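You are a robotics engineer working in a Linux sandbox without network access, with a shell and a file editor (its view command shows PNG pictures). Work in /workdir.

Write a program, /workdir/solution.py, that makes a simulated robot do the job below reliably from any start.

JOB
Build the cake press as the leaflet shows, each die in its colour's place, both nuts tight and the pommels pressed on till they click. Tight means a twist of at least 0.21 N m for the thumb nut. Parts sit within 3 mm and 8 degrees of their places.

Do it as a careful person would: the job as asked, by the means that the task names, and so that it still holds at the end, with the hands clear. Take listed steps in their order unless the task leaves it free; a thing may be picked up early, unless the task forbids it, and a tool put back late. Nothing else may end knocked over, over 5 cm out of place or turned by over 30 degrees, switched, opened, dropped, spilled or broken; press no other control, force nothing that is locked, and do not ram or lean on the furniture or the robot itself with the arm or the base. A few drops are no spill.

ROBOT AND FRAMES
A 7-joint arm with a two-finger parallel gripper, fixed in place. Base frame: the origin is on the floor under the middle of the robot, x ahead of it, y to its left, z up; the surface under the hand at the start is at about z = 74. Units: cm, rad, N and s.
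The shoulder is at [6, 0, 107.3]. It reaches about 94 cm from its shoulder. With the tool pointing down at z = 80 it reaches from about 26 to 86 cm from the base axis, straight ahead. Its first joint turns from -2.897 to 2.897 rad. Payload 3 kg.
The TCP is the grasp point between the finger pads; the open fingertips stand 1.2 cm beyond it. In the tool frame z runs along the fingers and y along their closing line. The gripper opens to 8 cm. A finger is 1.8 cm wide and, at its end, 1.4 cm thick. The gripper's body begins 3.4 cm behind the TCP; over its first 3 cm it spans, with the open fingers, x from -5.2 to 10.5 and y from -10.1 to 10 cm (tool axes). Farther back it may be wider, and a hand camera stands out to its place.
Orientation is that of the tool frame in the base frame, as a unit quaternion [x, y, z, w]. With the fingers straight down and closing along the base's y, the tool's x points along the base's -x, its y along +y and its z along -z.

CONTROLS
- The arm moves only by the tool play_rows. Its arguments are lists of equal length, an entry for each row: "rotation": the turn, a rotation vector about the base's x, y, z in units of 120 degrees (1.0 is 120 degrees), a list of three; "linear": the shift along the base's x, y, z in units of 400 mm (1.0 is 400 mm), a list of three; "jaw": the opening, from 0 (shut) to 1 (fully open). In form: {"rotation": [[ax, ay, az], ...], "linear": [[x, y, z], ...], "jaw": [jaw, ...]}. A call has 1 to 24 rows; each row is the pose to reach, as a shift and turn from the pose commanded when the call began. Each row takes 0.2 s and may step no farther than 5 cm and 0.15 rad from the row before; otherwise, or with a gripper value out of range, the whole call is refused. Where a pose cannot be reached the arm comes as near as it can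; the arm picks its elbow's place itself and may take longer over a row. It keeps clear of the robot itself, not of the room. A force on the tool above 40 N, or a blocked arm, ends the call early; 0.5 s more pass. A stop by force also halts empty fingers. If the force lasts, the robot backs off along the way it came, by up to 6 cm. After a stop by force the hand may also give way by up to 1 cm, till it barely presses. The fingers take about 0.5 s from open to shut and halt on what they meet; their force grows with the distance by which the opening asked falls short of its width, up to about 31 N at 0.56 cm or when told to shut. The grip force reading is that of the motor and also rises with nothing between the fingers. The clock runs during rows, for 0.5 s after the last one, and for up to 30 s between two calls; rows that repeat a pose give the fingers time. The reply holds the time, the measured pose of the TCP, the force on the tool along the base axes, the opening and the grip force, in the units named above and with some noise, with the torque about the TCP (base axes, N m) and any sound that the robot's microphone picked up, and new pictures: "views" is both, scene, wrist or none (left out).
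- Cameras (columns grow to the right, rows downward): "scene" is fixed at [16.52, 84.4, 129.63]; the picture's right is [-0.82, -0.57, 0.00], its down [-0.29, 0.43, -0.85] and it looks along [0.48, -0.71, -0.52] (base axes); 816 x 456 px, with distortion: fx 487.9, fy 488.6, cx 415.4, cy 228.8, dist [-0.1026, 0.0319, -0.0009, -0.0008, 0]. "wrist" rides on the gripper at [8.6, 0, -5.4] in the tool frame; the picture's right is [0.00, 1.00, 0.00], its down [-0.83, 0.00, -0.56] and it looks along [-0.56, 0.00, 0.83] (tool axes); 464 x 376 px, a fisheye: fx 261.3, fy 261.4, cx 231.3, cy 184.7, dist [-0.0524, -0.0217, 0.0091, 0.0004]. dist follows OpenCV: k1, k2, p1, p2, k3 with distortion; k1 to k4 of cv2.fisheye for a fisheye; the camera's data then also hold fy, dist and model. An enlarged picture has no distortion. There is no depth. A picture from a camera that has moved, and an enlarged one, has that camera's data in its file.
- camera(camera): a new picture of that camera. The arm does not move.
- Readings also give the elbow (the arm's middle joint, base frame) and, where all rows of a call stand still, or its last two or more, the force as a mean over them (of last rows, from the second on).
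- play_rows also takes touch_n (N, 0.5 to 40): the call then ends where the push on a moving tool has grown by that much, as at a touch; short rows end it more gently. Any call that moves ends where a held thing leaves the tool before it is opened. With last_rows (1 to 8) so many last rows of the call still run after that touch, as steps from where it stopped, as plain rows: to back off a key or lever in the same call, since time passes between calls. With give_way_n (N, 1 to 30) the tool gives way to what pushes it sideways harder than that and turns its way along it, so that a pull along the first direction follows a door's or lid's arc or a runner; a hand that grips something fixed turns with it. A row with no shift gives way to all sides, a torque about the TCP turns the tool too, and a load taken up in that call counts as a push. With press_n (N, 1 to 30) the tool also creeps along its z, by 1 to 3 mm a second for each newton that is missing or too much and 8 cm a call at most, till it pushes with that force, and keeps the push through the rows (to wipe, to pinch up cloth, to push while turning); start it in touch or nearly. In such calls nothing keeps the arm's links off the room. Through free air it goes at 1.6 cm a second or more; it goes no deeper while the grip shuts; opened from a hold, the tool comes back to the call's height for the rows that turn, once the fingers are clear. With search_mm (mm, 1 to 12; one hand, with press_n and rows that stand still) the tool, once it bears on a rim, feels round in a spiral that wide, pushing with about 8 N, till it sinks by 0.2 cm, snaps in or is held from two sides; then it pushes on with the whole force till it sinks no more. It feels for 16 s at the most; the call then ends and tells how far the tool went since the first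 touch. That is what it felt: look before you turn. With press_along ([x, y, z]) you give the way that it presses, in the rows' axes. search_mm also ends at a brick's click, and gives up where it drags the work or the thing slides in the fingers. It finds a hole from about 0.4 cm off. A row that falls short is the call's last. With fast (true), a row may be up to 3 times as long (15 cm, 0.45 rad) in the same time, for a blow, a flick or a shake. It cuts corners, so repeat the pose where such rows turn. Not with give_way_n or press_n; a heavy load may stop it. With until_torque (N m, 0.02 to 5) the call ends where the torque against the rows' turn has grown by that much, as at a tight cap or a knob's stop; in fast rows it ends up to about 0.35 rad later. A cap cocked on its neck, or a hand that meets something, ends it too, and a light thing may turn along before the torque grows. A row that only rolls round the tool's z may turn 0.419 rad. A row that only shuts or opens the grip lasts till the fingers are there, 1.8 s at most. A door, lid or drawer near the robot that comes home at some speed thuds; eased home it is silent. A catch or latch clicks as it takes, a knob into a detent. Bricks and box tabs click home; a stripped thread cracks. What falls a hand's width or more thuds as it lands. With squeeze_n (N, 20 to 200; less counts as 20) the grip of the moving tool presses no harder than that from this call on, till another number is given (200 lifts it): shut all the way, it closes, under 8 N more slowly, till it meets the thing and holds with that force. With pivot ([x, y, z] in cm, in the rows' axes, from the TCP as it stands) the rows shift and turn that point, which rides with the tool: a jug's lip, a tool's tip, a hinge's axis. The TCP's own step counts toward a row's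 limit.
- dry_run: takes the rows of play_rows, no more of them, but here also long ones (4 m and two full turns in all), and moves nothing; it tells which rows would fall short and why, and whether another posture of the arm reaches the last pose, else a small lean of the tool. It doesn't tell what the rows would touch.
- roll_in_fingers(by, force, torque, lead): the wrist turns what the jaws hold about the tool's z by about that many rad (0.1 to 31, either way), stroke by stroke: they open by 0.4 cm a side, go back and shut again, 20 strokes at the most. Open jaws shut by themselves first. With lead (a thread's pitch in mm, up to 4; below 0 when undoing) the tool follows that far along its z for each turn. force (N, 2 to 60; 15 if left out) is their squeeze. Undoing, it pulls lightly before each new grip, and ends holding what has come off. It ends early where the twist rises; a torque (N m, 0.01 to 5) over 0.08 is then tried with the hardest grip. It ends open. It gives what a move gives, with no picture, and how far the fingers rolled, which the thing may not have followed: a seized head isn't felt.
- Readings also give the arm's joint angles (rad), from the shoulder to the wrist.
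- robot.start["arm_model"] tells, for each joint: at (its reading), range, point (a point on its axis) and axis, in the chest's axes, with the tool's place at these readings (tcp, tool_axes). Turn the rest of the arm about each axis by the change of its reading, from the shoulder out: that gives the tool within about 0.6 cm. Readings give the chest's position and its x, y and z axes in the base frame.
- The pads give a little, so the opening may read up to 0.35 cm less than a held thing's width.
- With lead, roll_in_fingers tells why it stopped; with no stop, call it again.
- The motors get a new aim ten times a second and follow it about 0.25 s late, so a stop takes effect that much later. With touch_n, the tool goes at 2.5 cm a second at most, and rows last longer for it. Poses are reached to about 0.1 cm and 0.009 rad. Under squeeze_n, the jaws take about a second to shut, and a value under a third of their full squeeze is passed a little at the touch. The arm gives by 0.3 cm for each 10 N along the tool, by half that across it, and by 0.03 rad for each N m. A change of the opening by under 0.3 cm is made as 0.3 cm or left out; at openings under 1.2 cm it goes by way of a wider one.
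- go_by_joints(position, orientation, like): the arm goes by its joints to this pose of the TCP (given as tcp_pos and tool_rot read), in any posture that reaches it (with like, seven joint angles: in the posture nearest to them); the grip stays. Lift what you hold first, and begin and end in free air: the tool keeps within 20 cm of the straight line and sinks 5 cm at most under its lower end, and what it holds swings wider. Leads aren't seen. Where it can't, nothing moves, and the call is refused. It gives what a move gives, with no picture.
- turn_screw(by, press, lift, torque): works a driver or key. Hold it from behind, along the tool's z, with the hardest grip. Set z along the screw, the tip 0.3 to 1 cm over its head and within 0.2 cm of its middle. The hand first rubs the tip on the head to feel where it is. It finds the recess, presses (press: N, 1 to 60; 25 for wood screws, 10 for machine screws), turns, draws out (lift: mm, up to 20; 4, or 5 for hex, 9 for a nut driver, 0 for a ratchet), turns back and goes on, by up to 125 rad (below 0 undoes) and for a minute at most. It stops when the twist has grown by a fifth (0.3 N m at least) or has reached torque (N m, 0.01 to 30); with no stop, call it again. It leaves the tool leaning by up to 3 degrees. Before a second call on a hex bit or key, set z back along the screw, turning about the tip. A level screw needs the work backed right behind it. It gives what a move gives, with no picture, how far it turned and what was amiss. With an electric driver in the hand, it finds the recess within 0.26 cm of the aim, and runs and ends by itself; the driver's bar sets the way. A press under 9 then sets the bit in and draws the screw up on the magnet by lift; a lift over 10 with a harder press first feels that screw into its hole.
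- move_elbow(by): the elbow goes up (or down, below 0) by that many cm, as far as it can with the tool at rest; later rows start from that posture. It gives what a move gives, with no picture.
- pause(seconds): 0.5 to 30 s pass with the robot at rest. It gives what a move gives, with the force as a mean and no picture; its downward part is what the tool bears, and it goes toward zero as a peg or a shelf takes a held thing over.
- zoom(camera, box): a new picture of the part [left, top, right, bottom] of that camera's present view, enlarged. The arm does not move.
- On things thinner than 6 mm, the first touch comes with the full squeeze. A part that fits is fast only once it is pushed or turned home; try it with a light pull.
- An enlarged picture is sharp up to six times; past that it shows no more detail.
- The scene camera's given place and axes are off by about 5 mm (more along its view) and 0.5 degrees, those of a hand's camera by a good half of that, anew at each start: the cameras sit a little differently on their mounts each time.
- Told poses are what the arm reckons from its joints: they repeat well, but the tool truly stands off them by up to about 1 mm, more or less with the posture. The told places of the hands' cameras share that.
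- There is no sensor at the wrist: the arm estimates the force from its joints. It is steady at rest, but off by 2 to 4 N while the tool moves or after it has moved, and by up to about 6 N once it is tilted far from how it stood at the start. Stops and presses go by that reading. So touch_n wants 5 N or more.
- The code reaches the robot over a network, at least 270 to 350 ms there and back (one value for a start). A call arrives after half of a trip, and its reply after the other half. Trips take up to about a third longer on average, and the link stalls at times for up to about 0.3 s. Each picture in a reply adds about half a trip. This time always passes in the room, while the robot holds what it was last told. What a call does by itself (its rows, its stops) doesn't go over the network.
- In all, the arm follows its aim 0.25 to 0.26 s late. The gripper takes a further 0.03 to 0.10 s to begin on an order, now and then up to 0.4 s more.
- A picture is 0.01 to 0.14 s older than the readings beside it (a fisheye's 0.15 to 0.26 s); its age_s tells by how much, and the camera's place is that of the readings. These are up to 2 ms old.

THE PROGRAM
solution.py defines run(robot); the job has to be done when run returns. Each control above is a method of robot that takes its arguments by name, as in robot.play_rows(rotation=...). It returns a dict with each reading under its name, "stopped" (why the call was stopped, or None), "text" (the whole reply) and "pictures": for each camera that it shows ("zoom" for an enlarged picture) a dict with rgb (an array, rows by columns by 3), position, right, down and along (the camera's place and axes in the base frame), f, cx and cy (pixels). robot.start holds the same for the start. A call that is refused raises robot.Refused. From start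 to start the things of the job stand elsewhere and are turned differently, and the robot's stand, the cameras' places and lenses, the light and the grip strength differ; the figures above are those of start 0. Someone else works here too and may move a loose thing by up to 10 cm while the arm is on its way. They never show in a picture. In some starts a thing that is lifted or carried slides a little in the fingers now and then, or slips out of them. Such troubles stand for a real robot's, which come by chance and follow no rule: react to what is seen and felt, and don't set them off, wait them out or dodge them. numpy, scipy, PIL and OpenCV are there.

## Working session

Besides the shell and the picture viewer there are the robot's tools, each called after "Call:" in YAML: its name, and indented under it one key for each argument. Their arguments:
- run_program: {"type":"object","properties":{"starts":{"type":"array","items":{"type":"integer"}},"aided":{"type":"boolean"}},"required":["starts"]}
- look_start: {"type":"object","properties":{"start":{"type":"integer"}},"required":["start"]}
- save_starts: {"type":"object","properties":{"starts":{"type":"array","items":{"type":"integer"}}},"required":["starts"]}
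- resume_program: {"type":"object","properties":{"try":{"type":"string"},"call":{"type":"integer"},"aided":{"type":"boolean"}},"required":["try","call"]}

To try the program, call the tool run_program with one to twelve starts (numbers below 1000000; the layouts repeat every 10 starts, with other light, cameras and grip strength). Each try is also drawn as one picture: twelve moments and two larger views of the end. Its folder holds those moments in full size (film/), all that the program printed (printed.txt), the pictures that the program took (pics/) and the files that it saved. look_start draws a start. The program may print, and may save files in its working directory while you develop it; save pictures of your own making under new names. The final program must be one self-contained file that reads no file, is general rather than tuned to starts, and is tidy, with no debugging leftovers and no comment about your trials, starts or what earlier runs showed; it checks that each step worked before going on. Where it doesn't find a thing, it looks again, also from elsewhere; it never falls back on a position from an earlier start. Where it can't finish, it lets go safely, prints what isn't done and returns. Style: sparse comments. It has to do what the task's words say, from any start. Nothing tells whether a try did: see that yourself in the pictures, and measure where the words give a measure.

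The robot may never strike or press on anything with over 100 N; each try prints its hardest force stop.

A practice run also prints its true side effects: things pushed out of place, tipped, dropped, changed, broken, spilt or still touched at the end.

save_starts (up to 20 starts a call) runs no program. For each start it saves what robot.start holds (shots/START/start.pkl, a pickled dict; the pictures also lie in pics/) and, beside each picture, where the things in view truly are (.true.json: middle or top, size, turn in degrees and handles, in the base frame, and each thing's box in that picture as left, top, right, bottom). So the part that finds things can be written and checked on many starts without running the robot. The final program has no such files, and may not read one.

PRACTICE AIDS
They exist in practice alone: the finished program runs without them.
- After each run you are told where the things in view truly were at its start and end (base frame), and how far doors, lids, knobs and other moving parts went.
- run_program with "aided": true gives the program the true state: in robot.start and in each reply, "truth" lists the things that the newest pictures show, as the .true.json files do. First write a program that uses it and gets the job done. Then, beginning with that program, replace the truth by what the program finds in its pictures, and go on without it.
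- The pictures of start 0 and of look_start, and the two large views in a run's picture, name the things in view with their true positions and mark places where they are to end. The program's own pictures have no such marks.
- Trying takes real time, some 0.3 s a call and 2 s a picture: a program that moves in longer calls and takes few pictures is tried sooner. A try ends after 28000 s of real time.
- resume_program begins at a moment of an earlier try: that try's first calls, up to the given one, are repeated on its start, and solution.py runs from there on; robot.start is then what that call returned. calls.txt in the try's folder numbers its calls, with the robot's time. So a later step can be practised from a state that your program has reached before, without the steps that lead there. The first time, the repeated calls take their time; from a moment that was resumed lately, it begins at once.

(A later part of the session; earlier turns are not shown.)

```bash
cd /workdir && cat src/d_view.py src/e_map.py src/f_arm.py
```

```text
# Pictures and the fitting of shapes to them.

class View:
    """An enlarged (pinhole) picture; hidden(points) tells what the hand covers."""
    MIX = np.array([[0.3, 0.5, 0.2], [1.2, -1.2, 0], [0.45, 0.45, -0.9]], np.float32)

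    def __init__(self, picture, pose, hidden=None):
        self.rgb = np.asarray(picture['rgb'], np.float32)
        self.pose, self.f = pose, picture['f']
        self.centre = np.array([picture['cx'], picture['cy']]) - 0.5
        self.size = np.array(self.rgb.shape[1::-1])
        self.hidden = hidden or (lambda points: np.zeros(len(points), bool))
        self.sharp = cv2.GaussianBlur(self.rgb, (0, 0), 0.9) @ self.MIX.T
        self.blurred = {}

    def project(self, points):
        c = self.pose.into(points)
        return c[..., :2] / np.maximum(c[..., 2:], 1e-3) * self.f + self.centre

    def shows(self, points, margin=4):
        uv = self.project(points)
        return ((uv > margin) & (uv < self.size - 1 - margin)).all(-1)

    def sample(self, image, points):
        uv = self.project(points).astype(np.float32)
        return cv2.remap(image, uv[..., 0], uv[..., 1], cv2.INTER_LINEAR, borderMode=cv2.BORDER_REPLICATE)

    def pixel(self, point):
        return float(self.pose.into(point)[..., 2].mean() / self.f)

    def cover(self, outline):
        """From now on, what lies behind this outline counts as hidden."""
        hull, hidden = cv2.convexHull(self.project(outline).astype(np.int32)), self.hidden
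        mask = cv2.fillConvexPoly(np.zeros(self.rgb.shape[:2], np.uint8), hull, 1)
        cv2.polylines(mask, [hull], True, 1, int(0.25 / self.pixel(outline)) + 1)
        self.hidden = lambda points: hidden(points) | (self.sample(mask, points[None])[0] > 0)

    def edges(self, shape, pose):
        points, normals = shape.edges(pose.into(self.pose.p))
        points, normals = pose.out(points), normals @ pose.R.T
        seen = self.shows(points) & ~self.hidden(points)
        return points[seen], normals[seen]

    def slopes(self, blur):
        if blur not in self.blurred:
            soft = cv2.GaussianBlur(self.sharp, (0, 0), blur)
            self.blurred[blur] = [g * (blur + 1) / (soft[..., :1] + 20) for g in np.gradient(soft, axis=(0, 1))]
        return self.blurred[blur]

    def match(self, shape, pose, shifts, step):
        """How well the shape's edges lie on the picture's, for each shift."""
        points, normals = self.edges(shape, pose)
        if len(points) < 12:
            return np.zeros(len(shifts))
        thin = 1 + len(points) // 260
        points, normals = points[::thin], normals[::thin]
        blur = max(round(0.55 * step / self.pixel(points), 1), 0.8)
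        places = points + shifts[:, None]
        gy, gx = (self.sample(slope, places) for slope in self.slopes(blur))
        nx, ny = unit(normals @ self.pose.R[:, :2]).T[..., None]
        force = np.linalg.norm(gx * nx + gy * ny, axis=2) - np.linalg.norm(gx * ny - gy * nx, axis=2)
        force = np.maximum(force, 0) * self.shows(places, 0)
        return (force / (force + 0.07)).mean(1)

    def offsets(self, points, normals, reach):
        """Distance to the picture's edge along each normal, and that edge's weight."""
        pixel = self.pixel(points)
        steps = np.arange(-2 * reach - 3, 2 * reach + 4) / 2
        tangents = unit(np.cross(normals, points - self.pose.p))
        line = points[:, None] + normals[:, None] * (steps * pixel)[:, None]
        values = sum(self.sample(self.sharp, line + tangents[:, None] * k * pixel) for k in (-1.5, 0, 1.5)) / 3
        slope = np.linalg.norm(values[:, 2:] - values[:, :-2], axis=2) / (values[..., 0].mean(1, keepdims=True) + 20)
        before, here, after = slope[:, :-2], slope[:, 1:-1], slope[:, 2:]
        steps = steps[2:-2]
        peaks = np.where((here >= before) & (here > after), here, 0)
        pick = np.arange(len(points)), np.argmax(peaks * np.exp(-0.5 * (steps / (0.7 * reach)) ** 2), 1)
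        bend = np.minimum(before[pick] - 2 * here[pick] + after[pick], -1e-9)
        fine = np.clip(0.5 * (before[pick] - after[pick]) / bend, -1, 1)
        force = np.maximum(peaks[pick] - 0.008, 0)
        return (steps[pick[1]] + fine / 2) * pixel, force / (force + 0.03)


def robust(rows, offsets, weights, prior, drift, tolerance):
    """Least squares that drops outliers; prior holds each unknown's spread about -drift."""
    step = np.zeros(rows.shape[1])
    for limit in (3, 2, 1.4, 1, 1):
        miss = (offsets - rows @ step) / (limit * tolerance)
        w = weights * np.maximum(1 - miss ** 2, 0) ** 2 / tolerance ** 2
        step = np.linalg.solve(rows.T * w @ rows + np.diag(prior ** -2.0),
                               rows.T @ (w * offsets) - drift / prior ** 2)
    return step


LOOSE = (1, 1, 1, 0.15, 0.15, 0.2)


def fit(views, shape, pose, spread, frame=np.eye(3), reaches=(5, 4, 3, 2, 2)):
    """Refines a pose. spread: how far it may shift and turn along the frame's axes.
    Returns the pose and the share of the shape's edges that the pictures bear out."""
    prior, drift, support = np.maximum(np.array(spread, float), 1e-5), np.zeros(6), 0.0
    for reach in reaches:
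        found = []
        for view in views:
            points, normals = view.edges(shape, pose)
            if len(points) >= 12:
                offsets, weights = view.offsets(points, normals, max(reach, int(2 * shape.rough / view.pixel(points))))
                rows = np.hstack([normals @ frame, np.cross(points - pose.p, normals) @ frame])
                found.append((rows, offsets, weights, np.full(len(points), view.pixel(points))))
        if not found:
            return pose, 0.0
        rows, offsets, weights, pixel = (np.concatenate(f) for f in zip(*found))
        step = robust(rows, offsets, weights, prior, drift, np.maximum(pixel * (0.8 + 0.4 * reach), 2.5 * shape.rough))
        pose, drift = pose.moved(frame @ step[:3], frame @ step[3:]), drift + step
        close = np.abs(offsets - rows @ step) < np.maximum(1.1 * pixel, 0.015 + shape.rough)
        support = float(np.mean(close * np.minimum(2.5 * weights, 1)))
    return pose, support


def search(view, shape, poses, spread, axes, step, frame=np.eye(3)):
    """Tries the poses over a grid of (direction, reach) axes and refines the best places."""
    shifts = grid(*((way, reach, step) for way, reach in axes))
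    scores = np.array([view.match(shape, pose, shifts, step) for pose in poses])
    results, top = [], scores.max()
    for _ in range(5):
        i, k = np.unravel_index(scores.argmax(), scores.shape)
        if scores[i, k] < 0.75 * top:
            break
        results.append(fit([view], shape, poses[i].moved(shifts[k]), spread, frame))
        scores[max(i - 1, 0):i + 2, np.linalg.norm(shifts - shifts[k], axis=1) < 1.8 * step] = 0
    return max(results, key=lambda r: r[1])


class Ground:
    """A wide view redrawn from straight above, for finding things on the table."""
    CELL = 0.14

    def __init__(self, view, table):
        self.view, self.table, self.z = view, table, table + 1.6
        rays = np.c_[(corners([((0, 0), view.size)]) - view.centre) / view.f, np.ones(4)] @ view.pose.R.T
        feet = view.pose.p + rays * ((self.z - view.pose.p[2]) / np.minimum(rays[:, 2:], -0.4))
        xs, ys = np.meshgrid(*(np.arange(a, b, self.CELL) for a, b in zip(feet.min(0)[:2], feet.max(0))))
        self.points = np.dstack([xs, ys, np.full_like(xs, self.z)])
        self.inside = view.shows(self.points, 2)
        self.middle = np.median(self.points[self.inside], 0)
        rgb = cv2.GaussianBlur(view.sample(view.rgb, self.points), (0, 0), 0.7)
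        logs = np.log(rgb + 8)
        tint = np.dstack([-np.diff(logs), logs[..., 1]])
        woody = self.inside & self.within(tint, ((0.06, 0.45), (0.15, 0.65), ANY))
        self.tint = tint - np.median(tint[woody if woody.any() else self.inside], 0)
        self.wood = self.inside & self.within(self.tint, ((-0.12, 0.16), (-0.13, 0.2), (-1.0, 0.6)))
        soft = rgb @ View.MIX.T
        gy, gx = np.gradient(soft, axis=(0, 1))
        slope = np.sqrt((gx * gx + gy * gy).sum(2)) + 1e-6
        weight = self.inside / (slope * (slope + 0.05 * (soft[..., 0] + 20)))
        self.grain = (gx * gx - gy * gy).sum(2) * weight, (2 * gx * gy).sum(2) * weight

    @staticmethod
    def within(tint, ranges):
        low, high = np.array(ranges).T
        return ((tint > low) & (tint < high)).all(-1)

    def scale(self, height):
        return (self.view.pose.p[2] - self.z) / (self.view.pose.p[2] - self.table - height)

    def foot(self, point, height):
        return level(self.view.pose.p + (point - self.view.pose.p) / self.scale(height), self.table)

    def rounds(self, kinds=ROUND, rise=0.0):
        """(score, kind, place) of every circle with the size and colour of a part on the wood, or this much higher."""
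        found = []
        for kind in kinds:
            radius = kind.face[0] * self.scale(kind.face[1] + rise) / self.CELL
            y, x = np.mgrid[2 * (slice(-int(radius + 3), int(radius + 3) + 1),)]
            r = np.hypot(x, y) + 1e-9
            ring = np.exp(-((r - radius) ** 2))
            ring /= ring.sum() * r * r
            score = sum(cv2.filter2D(g, -1, ring * k, borderType=cv2.BORDER_CONSTANT)
                        for g, k in zip(self.grain, (x * x - y * y, 2 * x * y)))
            spokes = heading(np.arange(32) * np.pi / 16)[:, :2]
            for at in np.argwhere((score > 0.42) & (score == ndimage.maximum_filter(score, 15))):
                face, around = (tuple(np.clip(np.rint(at + spokes * d), 0, np.array(score.shape) - 1).astype(int).T)
                                for d in (0.68 * radius, radius + 1.0 / self.CELL))
                if (self.inside[face].all() and (rise or self.wood[around].mean() > 0.4)
                        and self.within(np.median(self.tint[face], 0), kind.tint)):
                    found.append((float(score[tuple(at)]), kind, self.foot(self.points[tuple(at)], kind.face[1])))
        return sorted(found, key=lambda f: -f[0])

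    def slab(self, kind):
        """Score and pose of the patch that looks most like a long part."""
        coarse = 3
        mask = (self.within(self.tint, kind.tint) & self.inside).astype(np.float32)
        mask = cv2.blur(mask, (coarse, coarse))[::coarse, ::coarse]
        cell = coarse * self.CELL / self.scale(kind.face[1])
        half = int((kind.length / 2 + 3) / cell)
        y, x = np.mgrid[-half:half + 1, -half:half + 1] * cell
        best = (0.0, None)
        for yaw in np.radians(np.arange(0, 180, 2)):
            u, v = x * np.cos(yaw) + y * np.sin(yaw), y * np.cos(yaw) - x * np.sin(yaw)
            out = np.maximum(np.abs(u) - kind.length / 2, np.abs(v) - kind.width / 2)
            holes = (np.hypot(wrap(u, PITCH), v) < kind.face[0]) & (np.abs(u) < 1.5 * PITCH)
            body = (out < 0) & ~holes
            around = (out < 1.5) & ~body
            score = cv2.filter2D(mask, -1, body / body.sum() - around / around.sum(), borderType=cv2.BORDER_CONSTANT)
            i, j = np.unravel_index(score.argmax(), score.shape)
            if score[i, j] > best[0]:
                place = self.foot(self.points[coarse * i, coarse * j], kind.face[1])
                best = float(score[i, j]), Pose(place + (kind.face[1] - kind.height) * Z, turn(yaw * Z))
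        return best

    def drawn(self, points):
        eye = self.view.pose.p
        return eye + (points - eye) * self.scale(points[..., 2:] - self.table)

    def cells(self, points):
        return ((self.drawn(points) - self.points[0, 0])[..., :2] / self.CELL).astype(np.float32)

    def bare(self, points):
        """For points of the table top: whether they are in view, and whether wood shows there."""
        cells = self.cells(points)
        return (cv2.remap(m.astype(np.float32), cells, None, cv2.INTER_LINEAR) > 0.5 for m in (self.inside, self.wood))

    def patches(self, kind, where, known):
        """Places of patches, of about a part's colour, that are neither wood nor one of the known things."""
        odd, coloured = self.inside & ~self.wood & where, self.within(self.tint, kind.tint)
        stark = ndimage.binary_opening(coloured & ~self.wood, iterations=2)
        for thing in known:
            hull = cv2.convexHull(self.cells(thing.points())).astype(np.int32)
            behind = cv2.polylines(cv2.fillConvexPoly(np.zeros(odd.shape, np.uint8), hull, 1), [hull], True, 1, 5)
            odd &= (behind == 0) | (stark & ~self.within(self.tint, thing.kind.tint))
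        labels, count = ndimage.label(ndimage.binary_dilation(odd, iterations=3))
        coloured, places = coloured | (kind is TUBES), []
        for label in range(1, count + 1):
            patch = (labels == label) & odd
            middle = self.points[patch].mean(0)
            if 0.8 < patch.sum() * self.CELL ** 2 < 45 and coloured[patch].mean() > 0.2:
                places += [self.foot(middle, 1.3)] * (not self.view.hidden(middle[None])[0])
        return places


class Arm:
    """Moves the hand. A stance is radius, bearing, height, twist against the bearing, and lean (x, y)."""
    UPPER_ARM, FOREARM, CRANK, OFFSET, FLANGE = 32.7, 39.3, 0.212, 8.8, 20.7
    TWISTS = np.radians([-102, 192])

    def __init__(self, robot):
        self.robot, self.reading, self.jaw = robot, robot.start, 8.0
        self.aim, self.loaded, self.sounds, self.shunned = self.pose, False, '', []
        self.shoulder = np.add(robot.start['chest position'], robot.start['arm_model']['point'][1])

    @property
    def pose(self):
        return Pose(np.array(self.reading['tcp_pos'], float), Rotation.from_quat(self.reading['tool_rot']).as_matrix())

    @property
    def opening(self):
        return self.reading['opening']

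    def bearing(self, point):
        return float(np.arctan2(point[1] - self.shoulder[1], point[0] - self.shoulder[0]))

    def stance(self, pose):
        lean, bearing = swing(-Z, pose.R[:, 2]), self.bearing(pose.p)
        twist = Pose(pose.p, turn(-lean) @ pose.R @ DOWN).yaw - bearing
        middle = self.TWISTS.mean()
        return np.array([apart(pose.p, self.shoulder), bearing, pose.p[2], middle + wrap(twist - middle), *lean[:2]])

    def posed(self, stance):
        radius, bearing, z, twist, *lean = stance
        return Pose(level(self.shoulder + radius * heading(bearing), z),
                    turn([*lean, 0]) @ turn((bearing + twist) * Z) @ DOWN)

    def at(self, point, twist=0.0, lean=0.0):
        """The hand at a point; with a lean above 0 the fingers point away from the robot."""
        bearing = self.bearing(point)
        return self.posed([apart(point, self.shoulder), bearing, point[2], twist,
                           *lean * heading(bearing - np.pi / 2)[:2]])

    def posture(self, pose):
        """With the elbow up: the wrist's centre, the forearm's direction, the direction from the wrist to the
        tool's axis, and how much steeper than the forearm the tool points."""
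        along = pose.R[:, 2]
        wrist = flange = pose.p - self.FLANGE * along
        for _ in range(4):
            line = wrist - self.shoulder
            span, ahead = np.linalg.norm(line), unit(level(line, 0))
            cosine = (span ** 2 + self.FOREARM ** 2 - self.UPPER_ARM ** 2) / (2 * span * self.FOREARM)
            slope = np.arcsin(line[2] / span) - np.arccos(min(cosine, 1)) - self.CRANK
            forearm = ahead * np.cos(slope) + Z * np.sin(slope)
            out = unit(forearm - (forearm @ along) * along)
            out *= np.copysign(1, out @ ahead)
            wrist = flange - self.OFFSET * out
        return wrist, forearm, out, np.arctan2(-along[2], along @ ahead) + slope

    def limbs(self, pose):
        """The forearm's direction, and the front ends of it and of the lobe on its left.
        A wrist that is nearly straight also rolls, to share the hand's twist."""
        wrist, forearm, out, bend = self.posture(pose)
        along, ends = pose.R[:, 2], []
        for roll in (0, np.interp(bend, (0.15, 0.45, 0.6), (0.65, 0.4, 0)) * np.sign(0.8 - self.stance(pose)[3])):
            rolled = turn(roll * along) @ out
            ends += [wrist + self.OFFSET * (out - rolled) + left * np.cross(rolled, along) for left in (0, 7.5)]
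        return forearm, np.array(ends)

    def span(self, pose):
        return np.linalg.norm(self.posture(pose)[0] - self.shoulder)

    def reaches(self, pose, spare=0.0):
        wrist, _, out, bend = self.posture(pose)
        x, y, _ = -out @ pose.R
        twists = np.array([self.stance(pose)[3], np.arctan2(y, x)])
        return (21.5 + spare < np.linalg.norm(wrist - self.shoulder) < 71.8 - spare
                and (np.abs(wrap(twists - self.TWISTS.mean())) < np.ptp(self.TWISTS) / 2).all()
                and (pose.R[2, 2] < -0.995 or bend > 0.15)
                and not any(np.less(pose.gap(bad), (1.5, 0.3)).all() for bad in self.shunned))

    @contextmanager
    def trying(self, goal):
        """A pose on the way to which the arm is stopped is not chosen again."""
        try:
            yield
        except Stopped:
            self.shunned.append(goal)
            raise

    def ask(self, control, **arguments):
        try:
            return getattr(self.robot, control)(**arguments)
        except self.robot.Refused as refusal:
            raise Trouble(f'{control} was refused: {refusal}') from None

    def call(self, control, **arguments):
        self.reading = self.ask(control, **arguments)
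        self.aim = self.pose
        self.sounds += str(self.reading.get('heard', ''))
        if self.loaded and (self.opening < 0.4 or 'left the tool' in str(self.reading['stopped'])):
            self.loaded = False
            raise Trouble('the part slipped out of the fingers')
        return self.reading['stopped']

    def play(self, poses, **options):
        """Runs through the poses, one a row. Returns why it was stopped, or None."""
        for first in range(0, len(poses), 24):
            rows, aim = poses[first:first + 24], self.aim
            stopped = self.call('play_rows', linear=[((row.p - aim.p) / 40).tolist() for row in rows],
                                rotation=[(turn_of(row.R @ aim.R.T) / np.radians(120)).tolist() for row in rows],
                                jaw=[self.jaw / 8] * len(rows), **options)
            if stopped:
                return stopped
            if 'press_n' not in options:
                if np.greater(self.pose.gap(rows[-1]), (1.0, 0.07)).any():
                    return 'it fell short'
                # The joints move in small steps, so a reading only nudges the belief in what was commanded.
                self.aim = rows[-1].toward(self.pose, 0.25 if first + 24 >= len(poses) else 0)
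        return None

    def follow(self, path, step=4.5, **options):
        """Goes along a path with a soft start and end, by at most step cm a row."""
        path = [self.aim, *path]
        marks = np.cumsum([0] + [max(np.divide(a.gap(b), (step, min(0.04 * step + 0.01, 0.135)))) + 1e-9
                                 for a, b in zip(path, path[1:])])
        count = int(np.ceil(marks[-1])) + (2 if step > 1 else 0)
        speeds = np.minimum(np.minimum(np.arange(count) + 1, count - np.arange(count)), 2 if step > 1 else 1)
        places = np.interp(np.cumsum(speeds) / speeds.sum() * marks[-1], marks, np.arange(len(path)))
        legs = np.minimum(places.astype(int), len(path) - 2)
        return self.play([path[i].toward(path[i + 1], s - i) for i, s in zip(legs, places)], **options)

    def go(self, *path, step=4.5):
        stopped = self.follow(path, step)
        if stopped:
            raise Stopped(f'the arm was stopped: {stopped}')

    def creep(self, goal):
        """Goes slowly, and no further than to a touch. Stretched out, the arm may feel one that is not there."""
        stopped = self.follow([goal], 0.5, touch_n=12)
        if stopped and 'as was asked' in stopped and self.span(goal) > 68:
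            stopped = self.follow([goal], 0.2, touch_n=25)
        if stopped:
            raise Stopped('the hand met something on its way')

    def grip(self, opening):
        self.jaw = float(np.clip(opening, 0, 8))
        self.play([self.aim] * 4)

    def raise_elbow(self):
        if abs(self.reading['joint angles'][2]) > 0.45:
            self.call('move_elbow', by=25)
```

```bash
cd /workdir && cat src/g_room.py src/h_eye.py
```

```text
def hand_boxes(opening):
    """Fingers, body, cable box, camera, its stalk and wrist, as (low, high) corners in the tool frame."""
    w = opening / 2
    fingers = [box for side in (1, -1) for box in (((-0.9, side * w, -0.6), (0.9, side * (w + 1.4), 1.2)),
                                                   ((-1.1, side * w, -3.4), (1.1, side * (w + 2.5), -0.6)))]
    return np.sort(fingers + [((-2.1, -10.3, -10.3), (2.1, 10.3, -3.3)), ((-5.3, -1.7, -10), (-2, 1.7, -4.2)),
                              ((7, -1.3, -10), (10.9, 1.3, -4.3)), ((2, -1.3, -10), (7.5, 1.3, -6)),
                              ((-5, -5, -28), (5, 5, -10))], axis=1)


@dataclass(eq=False)
class Thing:
    kind: Kind
    pose: Pose
    fitted: bool = False
    stray: bool = False   # it may have fallen or been knocked, so it may lie any way up
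    support: float = 1.0
    perched: bool = False  # it lies on other things

    @property
    def middle(self):
        return self.pose.out(self.kind.height / 2 * Z)

    @property
    def fallen(self):
        return self.pose.tilt > 0.3

    def outline(self):
        """Points all over it that the hand must keep off, in its own frame."""
        kind = self.kind
        if not kind.length:
            return kind.shape.rings()
        top = grid((X, kind.length / 2, kind.length / 30), (Y, kind.width / 2, kind.width / 6)) + kind.height * Z
        if kind is STAND:
            pegs = grid((X, PITCH, PITCH)) + PEG.height * Z
            return np.vstack([top, pegs, POST.rings() + SPAN * X, POST.rings() - SPAN * X])
        return np.vstack([top, top - kind.height * Z])

    def points(self):
        return self.pose.out(self.outline())

    def covers(self, points, margin):
        kind = self.kind
        if kind.length:
            local = np.abs(self.pose.into(points))
            return (local[..., 0] < kind.length / 2 + margin) & (local[..., 1] < kind.width / 2 + margin)
        reach = max(kind.shape.radius, kind.height / 2 * np.sin(self.pose.tilt))
        return np.linalg.norm((points - self.middle)[..., :2], axis=-1) < reach + margin


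class Room:
    """What stands where: the parts, and whatever else hides the table's wood."""
    CELL = 0.5

    def __init__(self, arm, table):
        self.arm, self.table, self.things = arm, table, []
        reach = np.arange(-110, 110, self.CELL)
        self.cells = np.dstack([*np.meshgrid(reach, reach), np.zeros((len(reach),) * 2)]) + level(arm.shoulder, 0)
        self.seen, self.wood = np.zeros((2, *self.cells.shape[:2]), bool)
        self.clutter = np.zeros((0, 3))

    def learn(self, ground):
        seen, wood = ground.bare(self.cells + self.table * Z)
        self.seen |= seen
        self.wood |= wood
        known = np.any([self.under(thing) for thing in self.things], 0)
        depth = ndimage.distance_transform_edt(self.seen & ~self.wood & ~known) * self.CELL
        depth = np.where(depth > 0.6, ndimage.maximum_filter(depth, 3), 0)
        depth[np.linalg.norm(self.cells - level(self.arm.shoulder, 0), axis=2) < 40] = 0
        cells, depth = self.cells[::3, ::3], ndimage.maximum_filter(depth, 2)[::3, ::3]
        self.clutter = (cells + (self.table + np.minimum(2.5 * depth, 26))[..., None] * Z)[depth > 0]

    def under(self, thing):
        return thing.covers(self.cells + self.table * Z, 1.5)

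    def enter(self, thing):
        if thing and not any(np.linalg.norm(thing.middle - other.middle) < 1.5 for other in self.things):
            self.things.append(thing)

    def strike(self, thing):
        self.things = [other for other in self.things if other is not thing]
        self.wood |= self.under(thing)

    def loose(self, kind):
        return [thing for thing in self.things if thing.kind is kind and not thing.fitted]

    def lacks(self, kind):
        return sum(thing.kind is kind for thing in self.things) < kind.count

    def wooden(self, points, mask=None):
        cells = np.rint((points - self.cells[0, 0]) / self.CELL).astype(int).clip(0, len(self.cells) - 1)
        return (self.wood if mask is None else mask)[cells[..., 1], cells[..., 0]]

    def familiar(self, points):
        """Whether points lie within reach, and on a wide stretch of wood or on a known thing."""
        mask = ndimage.binary_opening(np.any([self.wood, *map(self.under, self.things)], 0), iterations=2)
        return self.wooden(points, mask) & (np.linalg.norm((points - self.arm.shoulder)[..., :2], axis=-1) < 95)

    def perches(self, eye, place):
        """Where the line of sight to a place passes over the tops of things."""
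        spots = {}
        for thing in self.things:
            top = thing.pose.p[2] + thing.kind.height
            spot = level(place + (eye - place) * (top - self.table) / (eye[2] - self.table - 1.3), top)
            if thing.kind is not PLUNGERS and thing.covers(spot, 2):
                spots[round((top - self.table) / 1.5)] = spot
        return list(spots.values())

    def open_table(self):
        """A function that tells how far points lie from all things and from the rim of the wood."""
        rim = self.cells[ndimage.binary_dilation(self.wood) & ~self.wood]
        tree = cKDTree(np.vstack([rim, self.obstacles()])[:, :2])
        return lambda points: (tree.query(points[:, :2])[0] * self.wooden(points)).min()

    def obstacles(self, but=(), unknown=True):
        return np.vstack([self.clutter[:None if unknown else 0]] + [t.points() for t in self.things if t not in but])

    @contextmanager
    def imagining(self, added, removed=()):
        things, self.things = self.things, [t for t in self.things if t not in removed] + added
        yield
        self.things = things

    def clearance(self, pose, boxes, points):
        """Distance from the hand, with all that lies behind it, and from the forearm to the points."""
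        local = pose.into(points)
        local = local[(np.abs(local[:, :2]) < 24).all(1) & (local[:, 2] > -30)]
        outside = np.maximum(np.maximum(boxes[:, :1] - local, local - boxes[:, 1:]), 0)
        outside[..., 2] = np.maximum(local[:, 2] - boxes[:, 1:, 2], 0)
        forearm, ends = self.arm.limbs(pose)
        away = points[points[:, 2] > ends[:, 2].min() - 10] - ends[:, None]
        away -= np.clip(away @ forearm, -25, 0)[..., None] * forearm
        return min(np.linalg.norm(outside, axis=2).min(initial=20), np.linalg.norm(away, axis=2).min(initial=30) - 5.8)

    def best(self, choices, boxes, but=(), margin=0.15, spare=0.0):
        """Of (pose, cost) choices, the one in reach that leaves the hand most room; None if none is safe."""
        known, unknown, scored = self.obstacles(but, False), self.clutter, []
        hull = corners(boxes)
        for pose, cost in choices:
            lowest = pose.out(hull)[:, 2].min()
            if lowest > self.table + 0.08 and self.arm.reaches(pose, spare):
                room = self.clearance(pose, boxes, known[known[:, 2] > lowest - 0.03])
                if room > margin:
                    doubt = min(self.clearance(pose, boxes, unknown), 3)
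                    scored.append((2 * np.sqrt(min(room, 1.8)) + np.sqrt(doubt) - cost, pose))
        return max(scored, key=lambda s: s[0])[1] if scored else None

    def lifted(self, pose, boxes, points, margin, floor=0.0):
        """The pose, raised until the boxes are margin from the points and floor above the table."""
        pose = pose.moved(max(self.table + floor - pose.out(corners(boxes))[:, 2].min(), 0) * Z)
        points = points[np.linalg.norm((points - pose.p)[:, :2], axis=1) < 45]
        while pose.p[2] < self.table + 36 and self.clearance(pose, boxes, points) < margin:
            pose = pose.moved(Z)
        return pose

    def route(self, stops, boxes, points, margin, floor):
        """Poses from above the first stop to above the last that pass over everything."""
        stops, stances = [self.arm.stance(stop) for stop in stops], []
        for a, b in zip(stops, stops[1:]):
            change = np.abs(b - a) * [1, max(a[0], b[0]), 0, 14, 20, 20]
            stances += list(np.linspace(a, b, int(np.linalg.norm(change) / 2) + 1, endpoint=False))
        stances = np.array(stances + stops[-1:])
        for stance in stances:
            stance[2] = self.lifted(self.arm.posed(stance), boxes, points, margin, floor).p[2]
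        heights, order = ndimage.maximum_filter1d(stances[:, 2], 3), np.arange(len(stances))
        stances[:, 2] = (heights - 1.5 * np.abs(order - order[:, None])).max(1)
        return [self.arm.posed(stance) for stance in stances]


class Eye:
    """The wrist camera."""
    WIDE = (110, 8, 354, 252)

    def __init__(self, arm):
        self.arm, picture = arm, arm.robot.start['pictures']['wrist']
        self.lens = np.array([[picture['f'], 0, picture['cx']], [0, picture['fy'], picture['cy']], [0, 0, 1]])
        self.distortion, self.size = np.array(picture['dist'], float), np.array(np.shape(picture['rgb'])[1::-1])
        told = self.told(picture)
        self.axes = arm.pose.R.T @ told.R
        self.mount = Pose(told.into(picture['position']))

    def told(self, picture):
        """The camera's told axes, set at the TCP."""
        axes = Rotation.from_matrix(np.array([picture['right'], picture['down'], picture['along']]).T)
        return Pose(self.arm.pose.p, axes.as_matrix())

    @property
    def in_tool(self):
        return Pose(np.zeros(3), self.axes) @ self.mount

    def look(self, points=None):
        """An enlarged picture of the points, or a wide one."""
        hand, box = self.arm.pose, self.WIDE
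        if points is not None:
            rays = (hand @ self.in_tool).into(points)
            rays[:, 2] = np.maximum(rays[:, 2], 0.3 * np.linalg.norm(rays, axis=1))
            uv = cv2.fisheye.projectPoints(rays[None], np.zeros(3), np.zeros(3), self.lens, self.distortion)[0][0]
            low, high = (np.clip(corner, 4, self.size - 4) for corner in (uv.min(0), uv.max(0)))
            half = np.clip((high - low).max() / 2, 36, 150)
            middle = np.clip((low + high) / 2, half, self.size - half)
            box = (*(middle - half), *(middle + half))
        picture = self.arm.ask('zoom', camera='wrist', box=[float(side) for side in box])['pictures']['zoom']
        boxes = hand_boxes(self.arm.opening)[:6] + [[-0.08], [0.08]]
        eye = self.in_tool.p

        def hidden(places):
            rays = hand.into(places) - eye
            cuts = (boxes[:, :, None] - eye) / np.where(np.abs(rays) < 1e-9, 1e-9, rays)
            enter, leave = cuts.min(1).max(-1), cuts.max(1).min(-1)
            return ((enter < np.minimum(leave, 1)) & (leave > 0)).any(0)

        return View(picture, self.told(picture) @ self.mount, hidden)

    def calibrate(self, sights, base):
        """Finds the camera's mount and the base's pose from (view, base as fitted in it) pairs."""
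        cuts = []
        for view, pose in sights:
            points, normals = view.edges(BASE, pose)
            offsets, weights = view.offsets(points, normals, 2)
            good = (weights > 0.4) & (np.abs(offsets) < view.pixel(points))
            planes = normals[good] @ view.pose.R
            marks = view.pose.into(points + normals * offsets[:, None])[good]
            cuts.append((view.pose, pose.into(points[good]), planes, (planes * marks).sum(1)))

        def poses(x):
            return Pose(x[:3], turn(x[3:6] / 20)), base.moved([x[6], x[7], 0], x[8] / 20 * Z)

        def misses(x):
            error, pose = poses(x)
            return np.concatenate([((camera @ error).into(pose.out(points)) * planes).sum(1) - depths
                                   for camera, points, planes, depths in cuts] + [0.05 * x])

        result = least_squares(misses, np.zeros(9), loss='soft_l1', f_scale=0.03)
        error, pose = poses(result.x)
        self.mount = self.mount @ error
        return pose, float(np.median(np.abs(result.fun)))
```

```bash
cd /workdir && cat src/i_bench.py
```

```text
class Bench:
    """Gets about over the table and finds things on it."""

    def __init__(self, robot):
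        self.arm = Arm(robot)
        self.eye = Eye(self.arm)
        self.room = Room(self.arm, 74.0)
        self.base = self.held = None
        self.surveyed = False

    def boxes(self):
        load = [(self.held.points().min(0), self.held.points().max(0))] if self.held else []
        return np.array([*hand_boxes(max(self.arm.opening, self.arm.jaw)), *load])

    def travel(self, goal, via=()):
        """Goes over everything to the goal; what is left of the way down near things is felt."""
        limits = self.boxes(), self.room.obstacles(), 2.0, 5.0 if self.held else 11.3
        near = self.room.lifted(goal, *limits)
        self.arm.go(*self.room.route([self.arm.aim, *via, goal], *limits), near, step=3.0 if self.held else 4.5)
        if near.p[2] > goal.p[2] + 0.01:
            self.arm.creep(goal)

    def all_round(self, point):
        """Choices of the hand's turn at a point, the middling ones first."""
        return [(self.arm.at(point, twist), 0.1 * abs(twist - 0.3) + 0.2 * (twist > 2.9))
                for twist in np.radians(np.arange(-100, 191, 5))]

    def wide_view(self, pose):
        self.travel(pose)
        self.arm.raise_elbow()
        return Ground(self.eye.look(), self.room.table)

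    def overview(self, radius, bearing):
        """A wide picture from high up, with the camera at this radius."""
        pose = self.arm.at(level(self.arm.shoulder + radius * heading(bearing), 0), lean=np.radians(-10))
        return self.wide_view(pose.moved(level(pose.p, self.room.table + 45) - pose.out(self.eye.in_tool.p)))

    def look_over(self, place):
        """A wide picture of the table round a place."""
        arm, room = self.arm, self.room
        radius = np.clip(apart(place, arm.shoulder) - 9, 30, 72)
        spot = level(arm.shoulder + radius * heading(arm.bearing(place)), room.table + 27)
        return self.wide_view(room.lifted(arm.at(spot), self.boxes(), room.obstacles(), 3))

    def tour(self, shift=0.0):
        """The places from which overviews show the whole table."""
        middle = self.arm.bearing(self.base.pose.p) + shift
        return [(radius, middle + np.radians(angle))
                for radius, angles in ((27, (-50, 0, 50)), (58, (56, 28, 0, -28, -56))) for angle in angles]

    def find_base(self):
        start, best = np.clip(self.arm.bearing(self.arm.pose.p), -0.9, 0.9) * 0.6, (0.0, None)
        self.arm.go(self.arm.pose.moved(max(self.room.table + 38 - self.arm.pose.p[2], 0) * Z))
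        for radius, step in itertools.product((50, 30), (0, -1, 1, -2, 2, -3, 3)):
            ground = self.overview(radius, start + 0.5 * step * (1 if start > 0 else -1))
            best = max(best, ground.slab(STAND), key=lambda found: found[0])
            if best[0] > 0.75:
                break
        if best[0] < 0.5:
            raise Trouble('the base was not found')
        self.base = Thing(STAND, best[1])
        self.room.things = [self.base]

    def see_base(self, shape, pose, reach, spin):
        view = self.eye.look(Thing(STAND, pose).points())
        return view, *search(view, shape, pose.spun(spin, 0.012), [1, 1, 0.5, 0.01, 0.01, 0.03],
                             [(X, reach), (Y, reach)], 0.15)

    def gauge(self):
        """Finds the base, feels how high it is, and calibrates the camera on it."""
        self.find_base()
        arm, base = self.arm, self.base
        self.travel(arm.at(base.pose.p - 4 * heading(arm.bearing(base.pose.p)) + 32 * Z))
        sights = [self.see_base(BASE, base.pose.moved(0, spin * Z), 1.5, 0.048) for spin in (0, np.pi)]
        view, pose, support = max(sights, key=lambda sight: sight[2])
        if support < 0.4:
            raise Trouble('the base does not look as the leaflet shows it')
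        margins = view.sample(view.rgb, pose.out([grid((X, 3, 1)) + y * Y for y in (-3.8, 3.8)]))
        base.pose = Pose(pose.p, turn((pose.yaw + np.pi * np.argmax(margins.mean(1) @ [1, 0, -1])) * Z))
        base.pose.p[2] = self.feel(base.pose.out([0, 2.5, 0]))
        self.room.table = base.pose.p[2] - BASE_THICK
        sights = []
        for twist, along, height in ((-90, 0, 19), (-45, 6, 28), (0, -9, 19), (0, 9, 19), (0, 0, 32),
                                     (45, -6, 28), (90, 0, 19), (135, 6, 24), (180, -6, 19)):
            goal = arm.at(base.pose.out([along, 0, height]), np.radians(twist))
            goal = goal.moved(3 * goal.R[:, 0])
            if arm.reaches(goal, 1):
                self.travel(goal)
                view, pose, support = self.see_base(BASE, base.pose, 0.9, 0.012)
                sights += [(view, pose)] * (support > 0.45)
        if len(sights) < 5:
            raise Trouble('the camera could not be calibrated')
        base.pose, miss = self.eye.calibrate(sights, base.pose)
        note('calibrated', len(sights), miss, self.eye.in_tool.p, np.degrees(turn_of(self.eye.mount.R)), base.pose.p, np.degrees(base.pose.yaw))

    def feel(self, point):
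        """Touches a level face with the shut fingertips and returns its height."""
        arm = self.arm
        goal = self.room.best(self.all_round(point + 1.4 * Z), hand_boxes(0))
        if not goal:
            raise Trouble('the base is out of reach')
        arm.grip(0)
        self.travel(goal.moved(1.4 * Z))
        touched = arm.follow([goal.moved(-2.3 * Z)], 0.08, touch_n=5)
        height = arm.pose.p[2] - 1.2
        note('feel', touched, arm.pose.p, arm.reading['wrist_force'], point)
        arm.go(goal.moved(4 * Z))
        arm.jaw = 8.0
        if not touched:
            raise Trouble('the base was not felt where it was seen')
        return height

    def follow_base(self):
        """Finds the base anew, in case it has been shifted with what is on it."""
        arm, old = self.arm, self.base.pose
        _, pose = self.overview(max(apart(old.p, arm.shoulder) - 14, 27), arm.bearing(old.p)).slab(STAND)
        if not pose or apart(pose.p, old.p) > 15:
            raise Trouble('the base was not found again')
        pose, views = Pose(level(pose.p, old.p[2]), turn(wrap(pose.yaw - old.yaw, np.pi) * Z) @ old.R), []
        for twist, reach, spin in ((0, 1.8, 0.06), (np.pi, 0.45, 0.012)):
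            goal = arm.at(pose.p + 26 * Z, twist)
            self.travel(goal.moved(3 * goal.R[:, 0]))
            view, pose, _ = self.see_base(BASE_RIM, pose, reach, spin)
            pose = Pose(level(pose.p, old.p[2]), turn(pose.yaw * Z))
            views.append(view)
        pose, support = fit(views, BASE_RIM, pose, [1, 1, 0, 0, 0, 0.03])
        note('base again', support, pose.p - old.p, np.degrees(pose.yaw - old.yaw))
        if support < 0.4:
            raise Trouble('the base was not found again')
        if np.greater(pose.gap(old), (0.08, 0.006)).any():
            for thing in self.room.things:
                if thing.fitted or thing is self.base:
                    thing.pose = pose @ old.inverse() @ thing.pose

    def inspect(self, kinds, place, least=0.45):
        """Looks closely at a place on the table and returns the part that is there, or None.
        At first all parts stand upright; one that turns up later may lie any way up, and on other things."""
        stray = self.surveyed
        reach = max(1.5, kinds[0].height / 3) if stray else 0.9
        extent = np.vstack([ball(place + k.height / 2 * Z, 0.9 + k.shape.radius) for k in kinds]
                           + [ball(place + k.height * Z, 1.4) for k in kinds]
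                           + [ball(place + Z, reach + max(k.shape.radius, k.height / 2)) for k in kinds if stray])
        view, fits = self.eye.look(extent), []
        for spot in [place, *self.room.perches(view.pose.p, place)] if stray else [place]:
            perched = spot is not place
            if perched and max(thing.support for _, thing in fits) > 0.8:
                break
            for kind in kinds:
                for tilt in (*kind.rests, *(20, 160) * perched) if stray else (0,):
                    count = int(14 * max(kind.shape.radius, kind.height / 2)) + 6 if tilt % 180 else 1
                    poses = [kind.resting(spot, turn(2 * np.pi * i / count * Z) @ turn(np.radians(tilt) * Y))
                             for i in range(count)]
                    spread = LOOSE if perched else [1, 1, 0.08, 0, 0, 0.2 * (count > 1)]
                    pose, support = search(view, kind.shape, poses, spread, [(X, reach), (Y, reach)], reach / 9)
                    evidence = (support - 0.45 - 0.08 * perched) * len(view.edges(kind.shape, pose)[0])
                    fits.append((evidence, Thing(kind, pose, stray=stray, support=support, perched=perched)))
        note('inspect', place, [(t.kind.name, round(np.degrees(t.pose.tilt)), round(t.support, 2), round(e), *['^', t.pose.p] * t.perched) for e, t in sorted(fits, key=lambda f: -f[0])[:3]])
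        evidence, thing = max(fits, key=lambda f: f[0])
        return thing if thing.support > least and evidence > 15 else None

    def sight(self, thing, reach):
        """Fits a loose part anew in a close picture."""
        kind, pose, axes = thing.kind, thing.pose, [(X, reach), (Y, reach)]
        view = self.eye.look(np.vstack([thing.points() + shift for shift in ball(0 * Z, reach + 0.3)]))
        if not kind.length:
            lying = 0.3 < pose.tilt < 2.9
            spread = LOOSE if thing.perched else [1, 1, 0.02 if thing.fallen else 0.1, 0, 0, 0.2 * lying]
            return search(view, kind.shape, pose.spun(0.3 * lying, 0.1), spread, axes, 0.07)
        spread = [1, 1, 0.3, 0.1 * thing.perched, 0.05 * thing.perched, 0.04]
        found = search(view, kind.shape, pose.spun(0.048, 0.012), spread, axes, 0.12, pose.R)
        if found[1] < 0.8:
            # After a fall it may lie higher or lower, with an end or a side on something.
            ray = (view.pose.p - pose.p) / (view.pose.p - pose.p)[2]
            poses = [pose.moved(rise * ray, spin) for rise in (-1.2, -0.6, 0, 0.7, 1.5, 2.5, 3.5, 5, 6.5)
                     for spin in grid((pose.R[:, 0], 0.25, 0.25), (pose.R[:, 1], 0.06 + max(rise, 0) / 20, 0.06),
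                                      (Z, 0.06, 0.03))]
            other = search(view, kind.shape, poses, LOOSE, axes, 0.26, pose.R)
            if other[1] > found[1] + 0.03:
                found, thing.perched = other, True
        return found

    def take_stock(self, ground):
        """Brings the room up to date with a wide picture."""
        room, sightings, tried = self.room, ground.rounds(), []
        for kind in filter(room.lacks, (PLATE, BAR)):
            score, pose = ground.slab(kind)
            thing = Thing(kind, pose, support=float(score > 0.72))
            if self.surveyed and score > 0.4:
                thing.pose, thing.support = self.sight(thing, 1.3)
                note('slab', kind.name, score, thing.support, thing.pose, thing.perched)
            room.things += [thing] * (thing.support > 0.6)
        for thing in [t for t in room.things if self.surveyed and t.kind in ROUND and not t.fitted and not t.stray]:
            there = any(kind is thing.kind and apart(place, thing.pose.p) < 1 for _, kind, place in sightings)
            if not there and ground.view.shows(thing.points(), 12).all():
                room.strike(thing)
                room.enter(self.inspect([thing.kind], thing.pose.p))
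        for score, _, place in sightings:
            if score < 0.52 or any(t.covers(place, 0.3) for t in room.things) or any(apart(place, p) < 2 for p in tried):
                continue
            tried.append(place)
            kinds = list(dict.fromkeys(k for s, k, p in sightings if apart(p, place) < 1.2 and s > score - 0.15))
            if not self.surveyed or room.wooden(place):
                room.enter(self.inspect(kinds, place))
            elif any(map(room.lacks, kinds)):
                room.enter(self.inspect(kinds, place, 0.7))
        for kind in filter(room.lacks, ROUND if self.surveyed else ()):
            for place in self.suspects(ground, kind):
                if room.lacks(kind):
                    room.enter(self.inspect([kind], place, 0.5))
        room.learn(ground)

    def suspects(self, ground, kind):
        """Places in a wide picture where a missing part may lie, the ones nearest to its middle first."""
        room, eye, places = self.room, ground.view.pose.p, []
        circles = [place for rise in (1.2, 2.4) for score, _, place in ground.rounds([kind], rise)
                   if score > 0.5 and room.familiar(place) and room.perches(eye, place)]
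        known = [ground.foot(ground.drawn(t.pose.out(kind.face[1] * Z)), kind.face[1]) for t in room.things if t.kind is kind]
        for place in ground.patches(kind, room.familiar(ground.points), room.things) + circles:
            places += [place] * all(apart(place, other) > 1.2 for other in places + known)
        return sorted(places, key=lambda place: apart(place, ground.middle))[:8]

    def survey(self):
        """Looks over the whole table, a second time if a part is lacking, and keeps the best finds of each kind."""
        room = self.room
        for shift in (0, 0.25):
            for stop in self.tour(shift) if any(map(room.lacks, (*ROUND, PLATE, BAR))) else ():
                self.take_stock(self.overview(*stop))
        for kind in ROUND:
            for thing in sorted(room.loose(kind), key=lambda t: -t.support)[kind.count:]:
                note('pruned', kind.name, thing.pose.p, thing.support)
                room.things.remove(thing)
        self.surveyed = True
```

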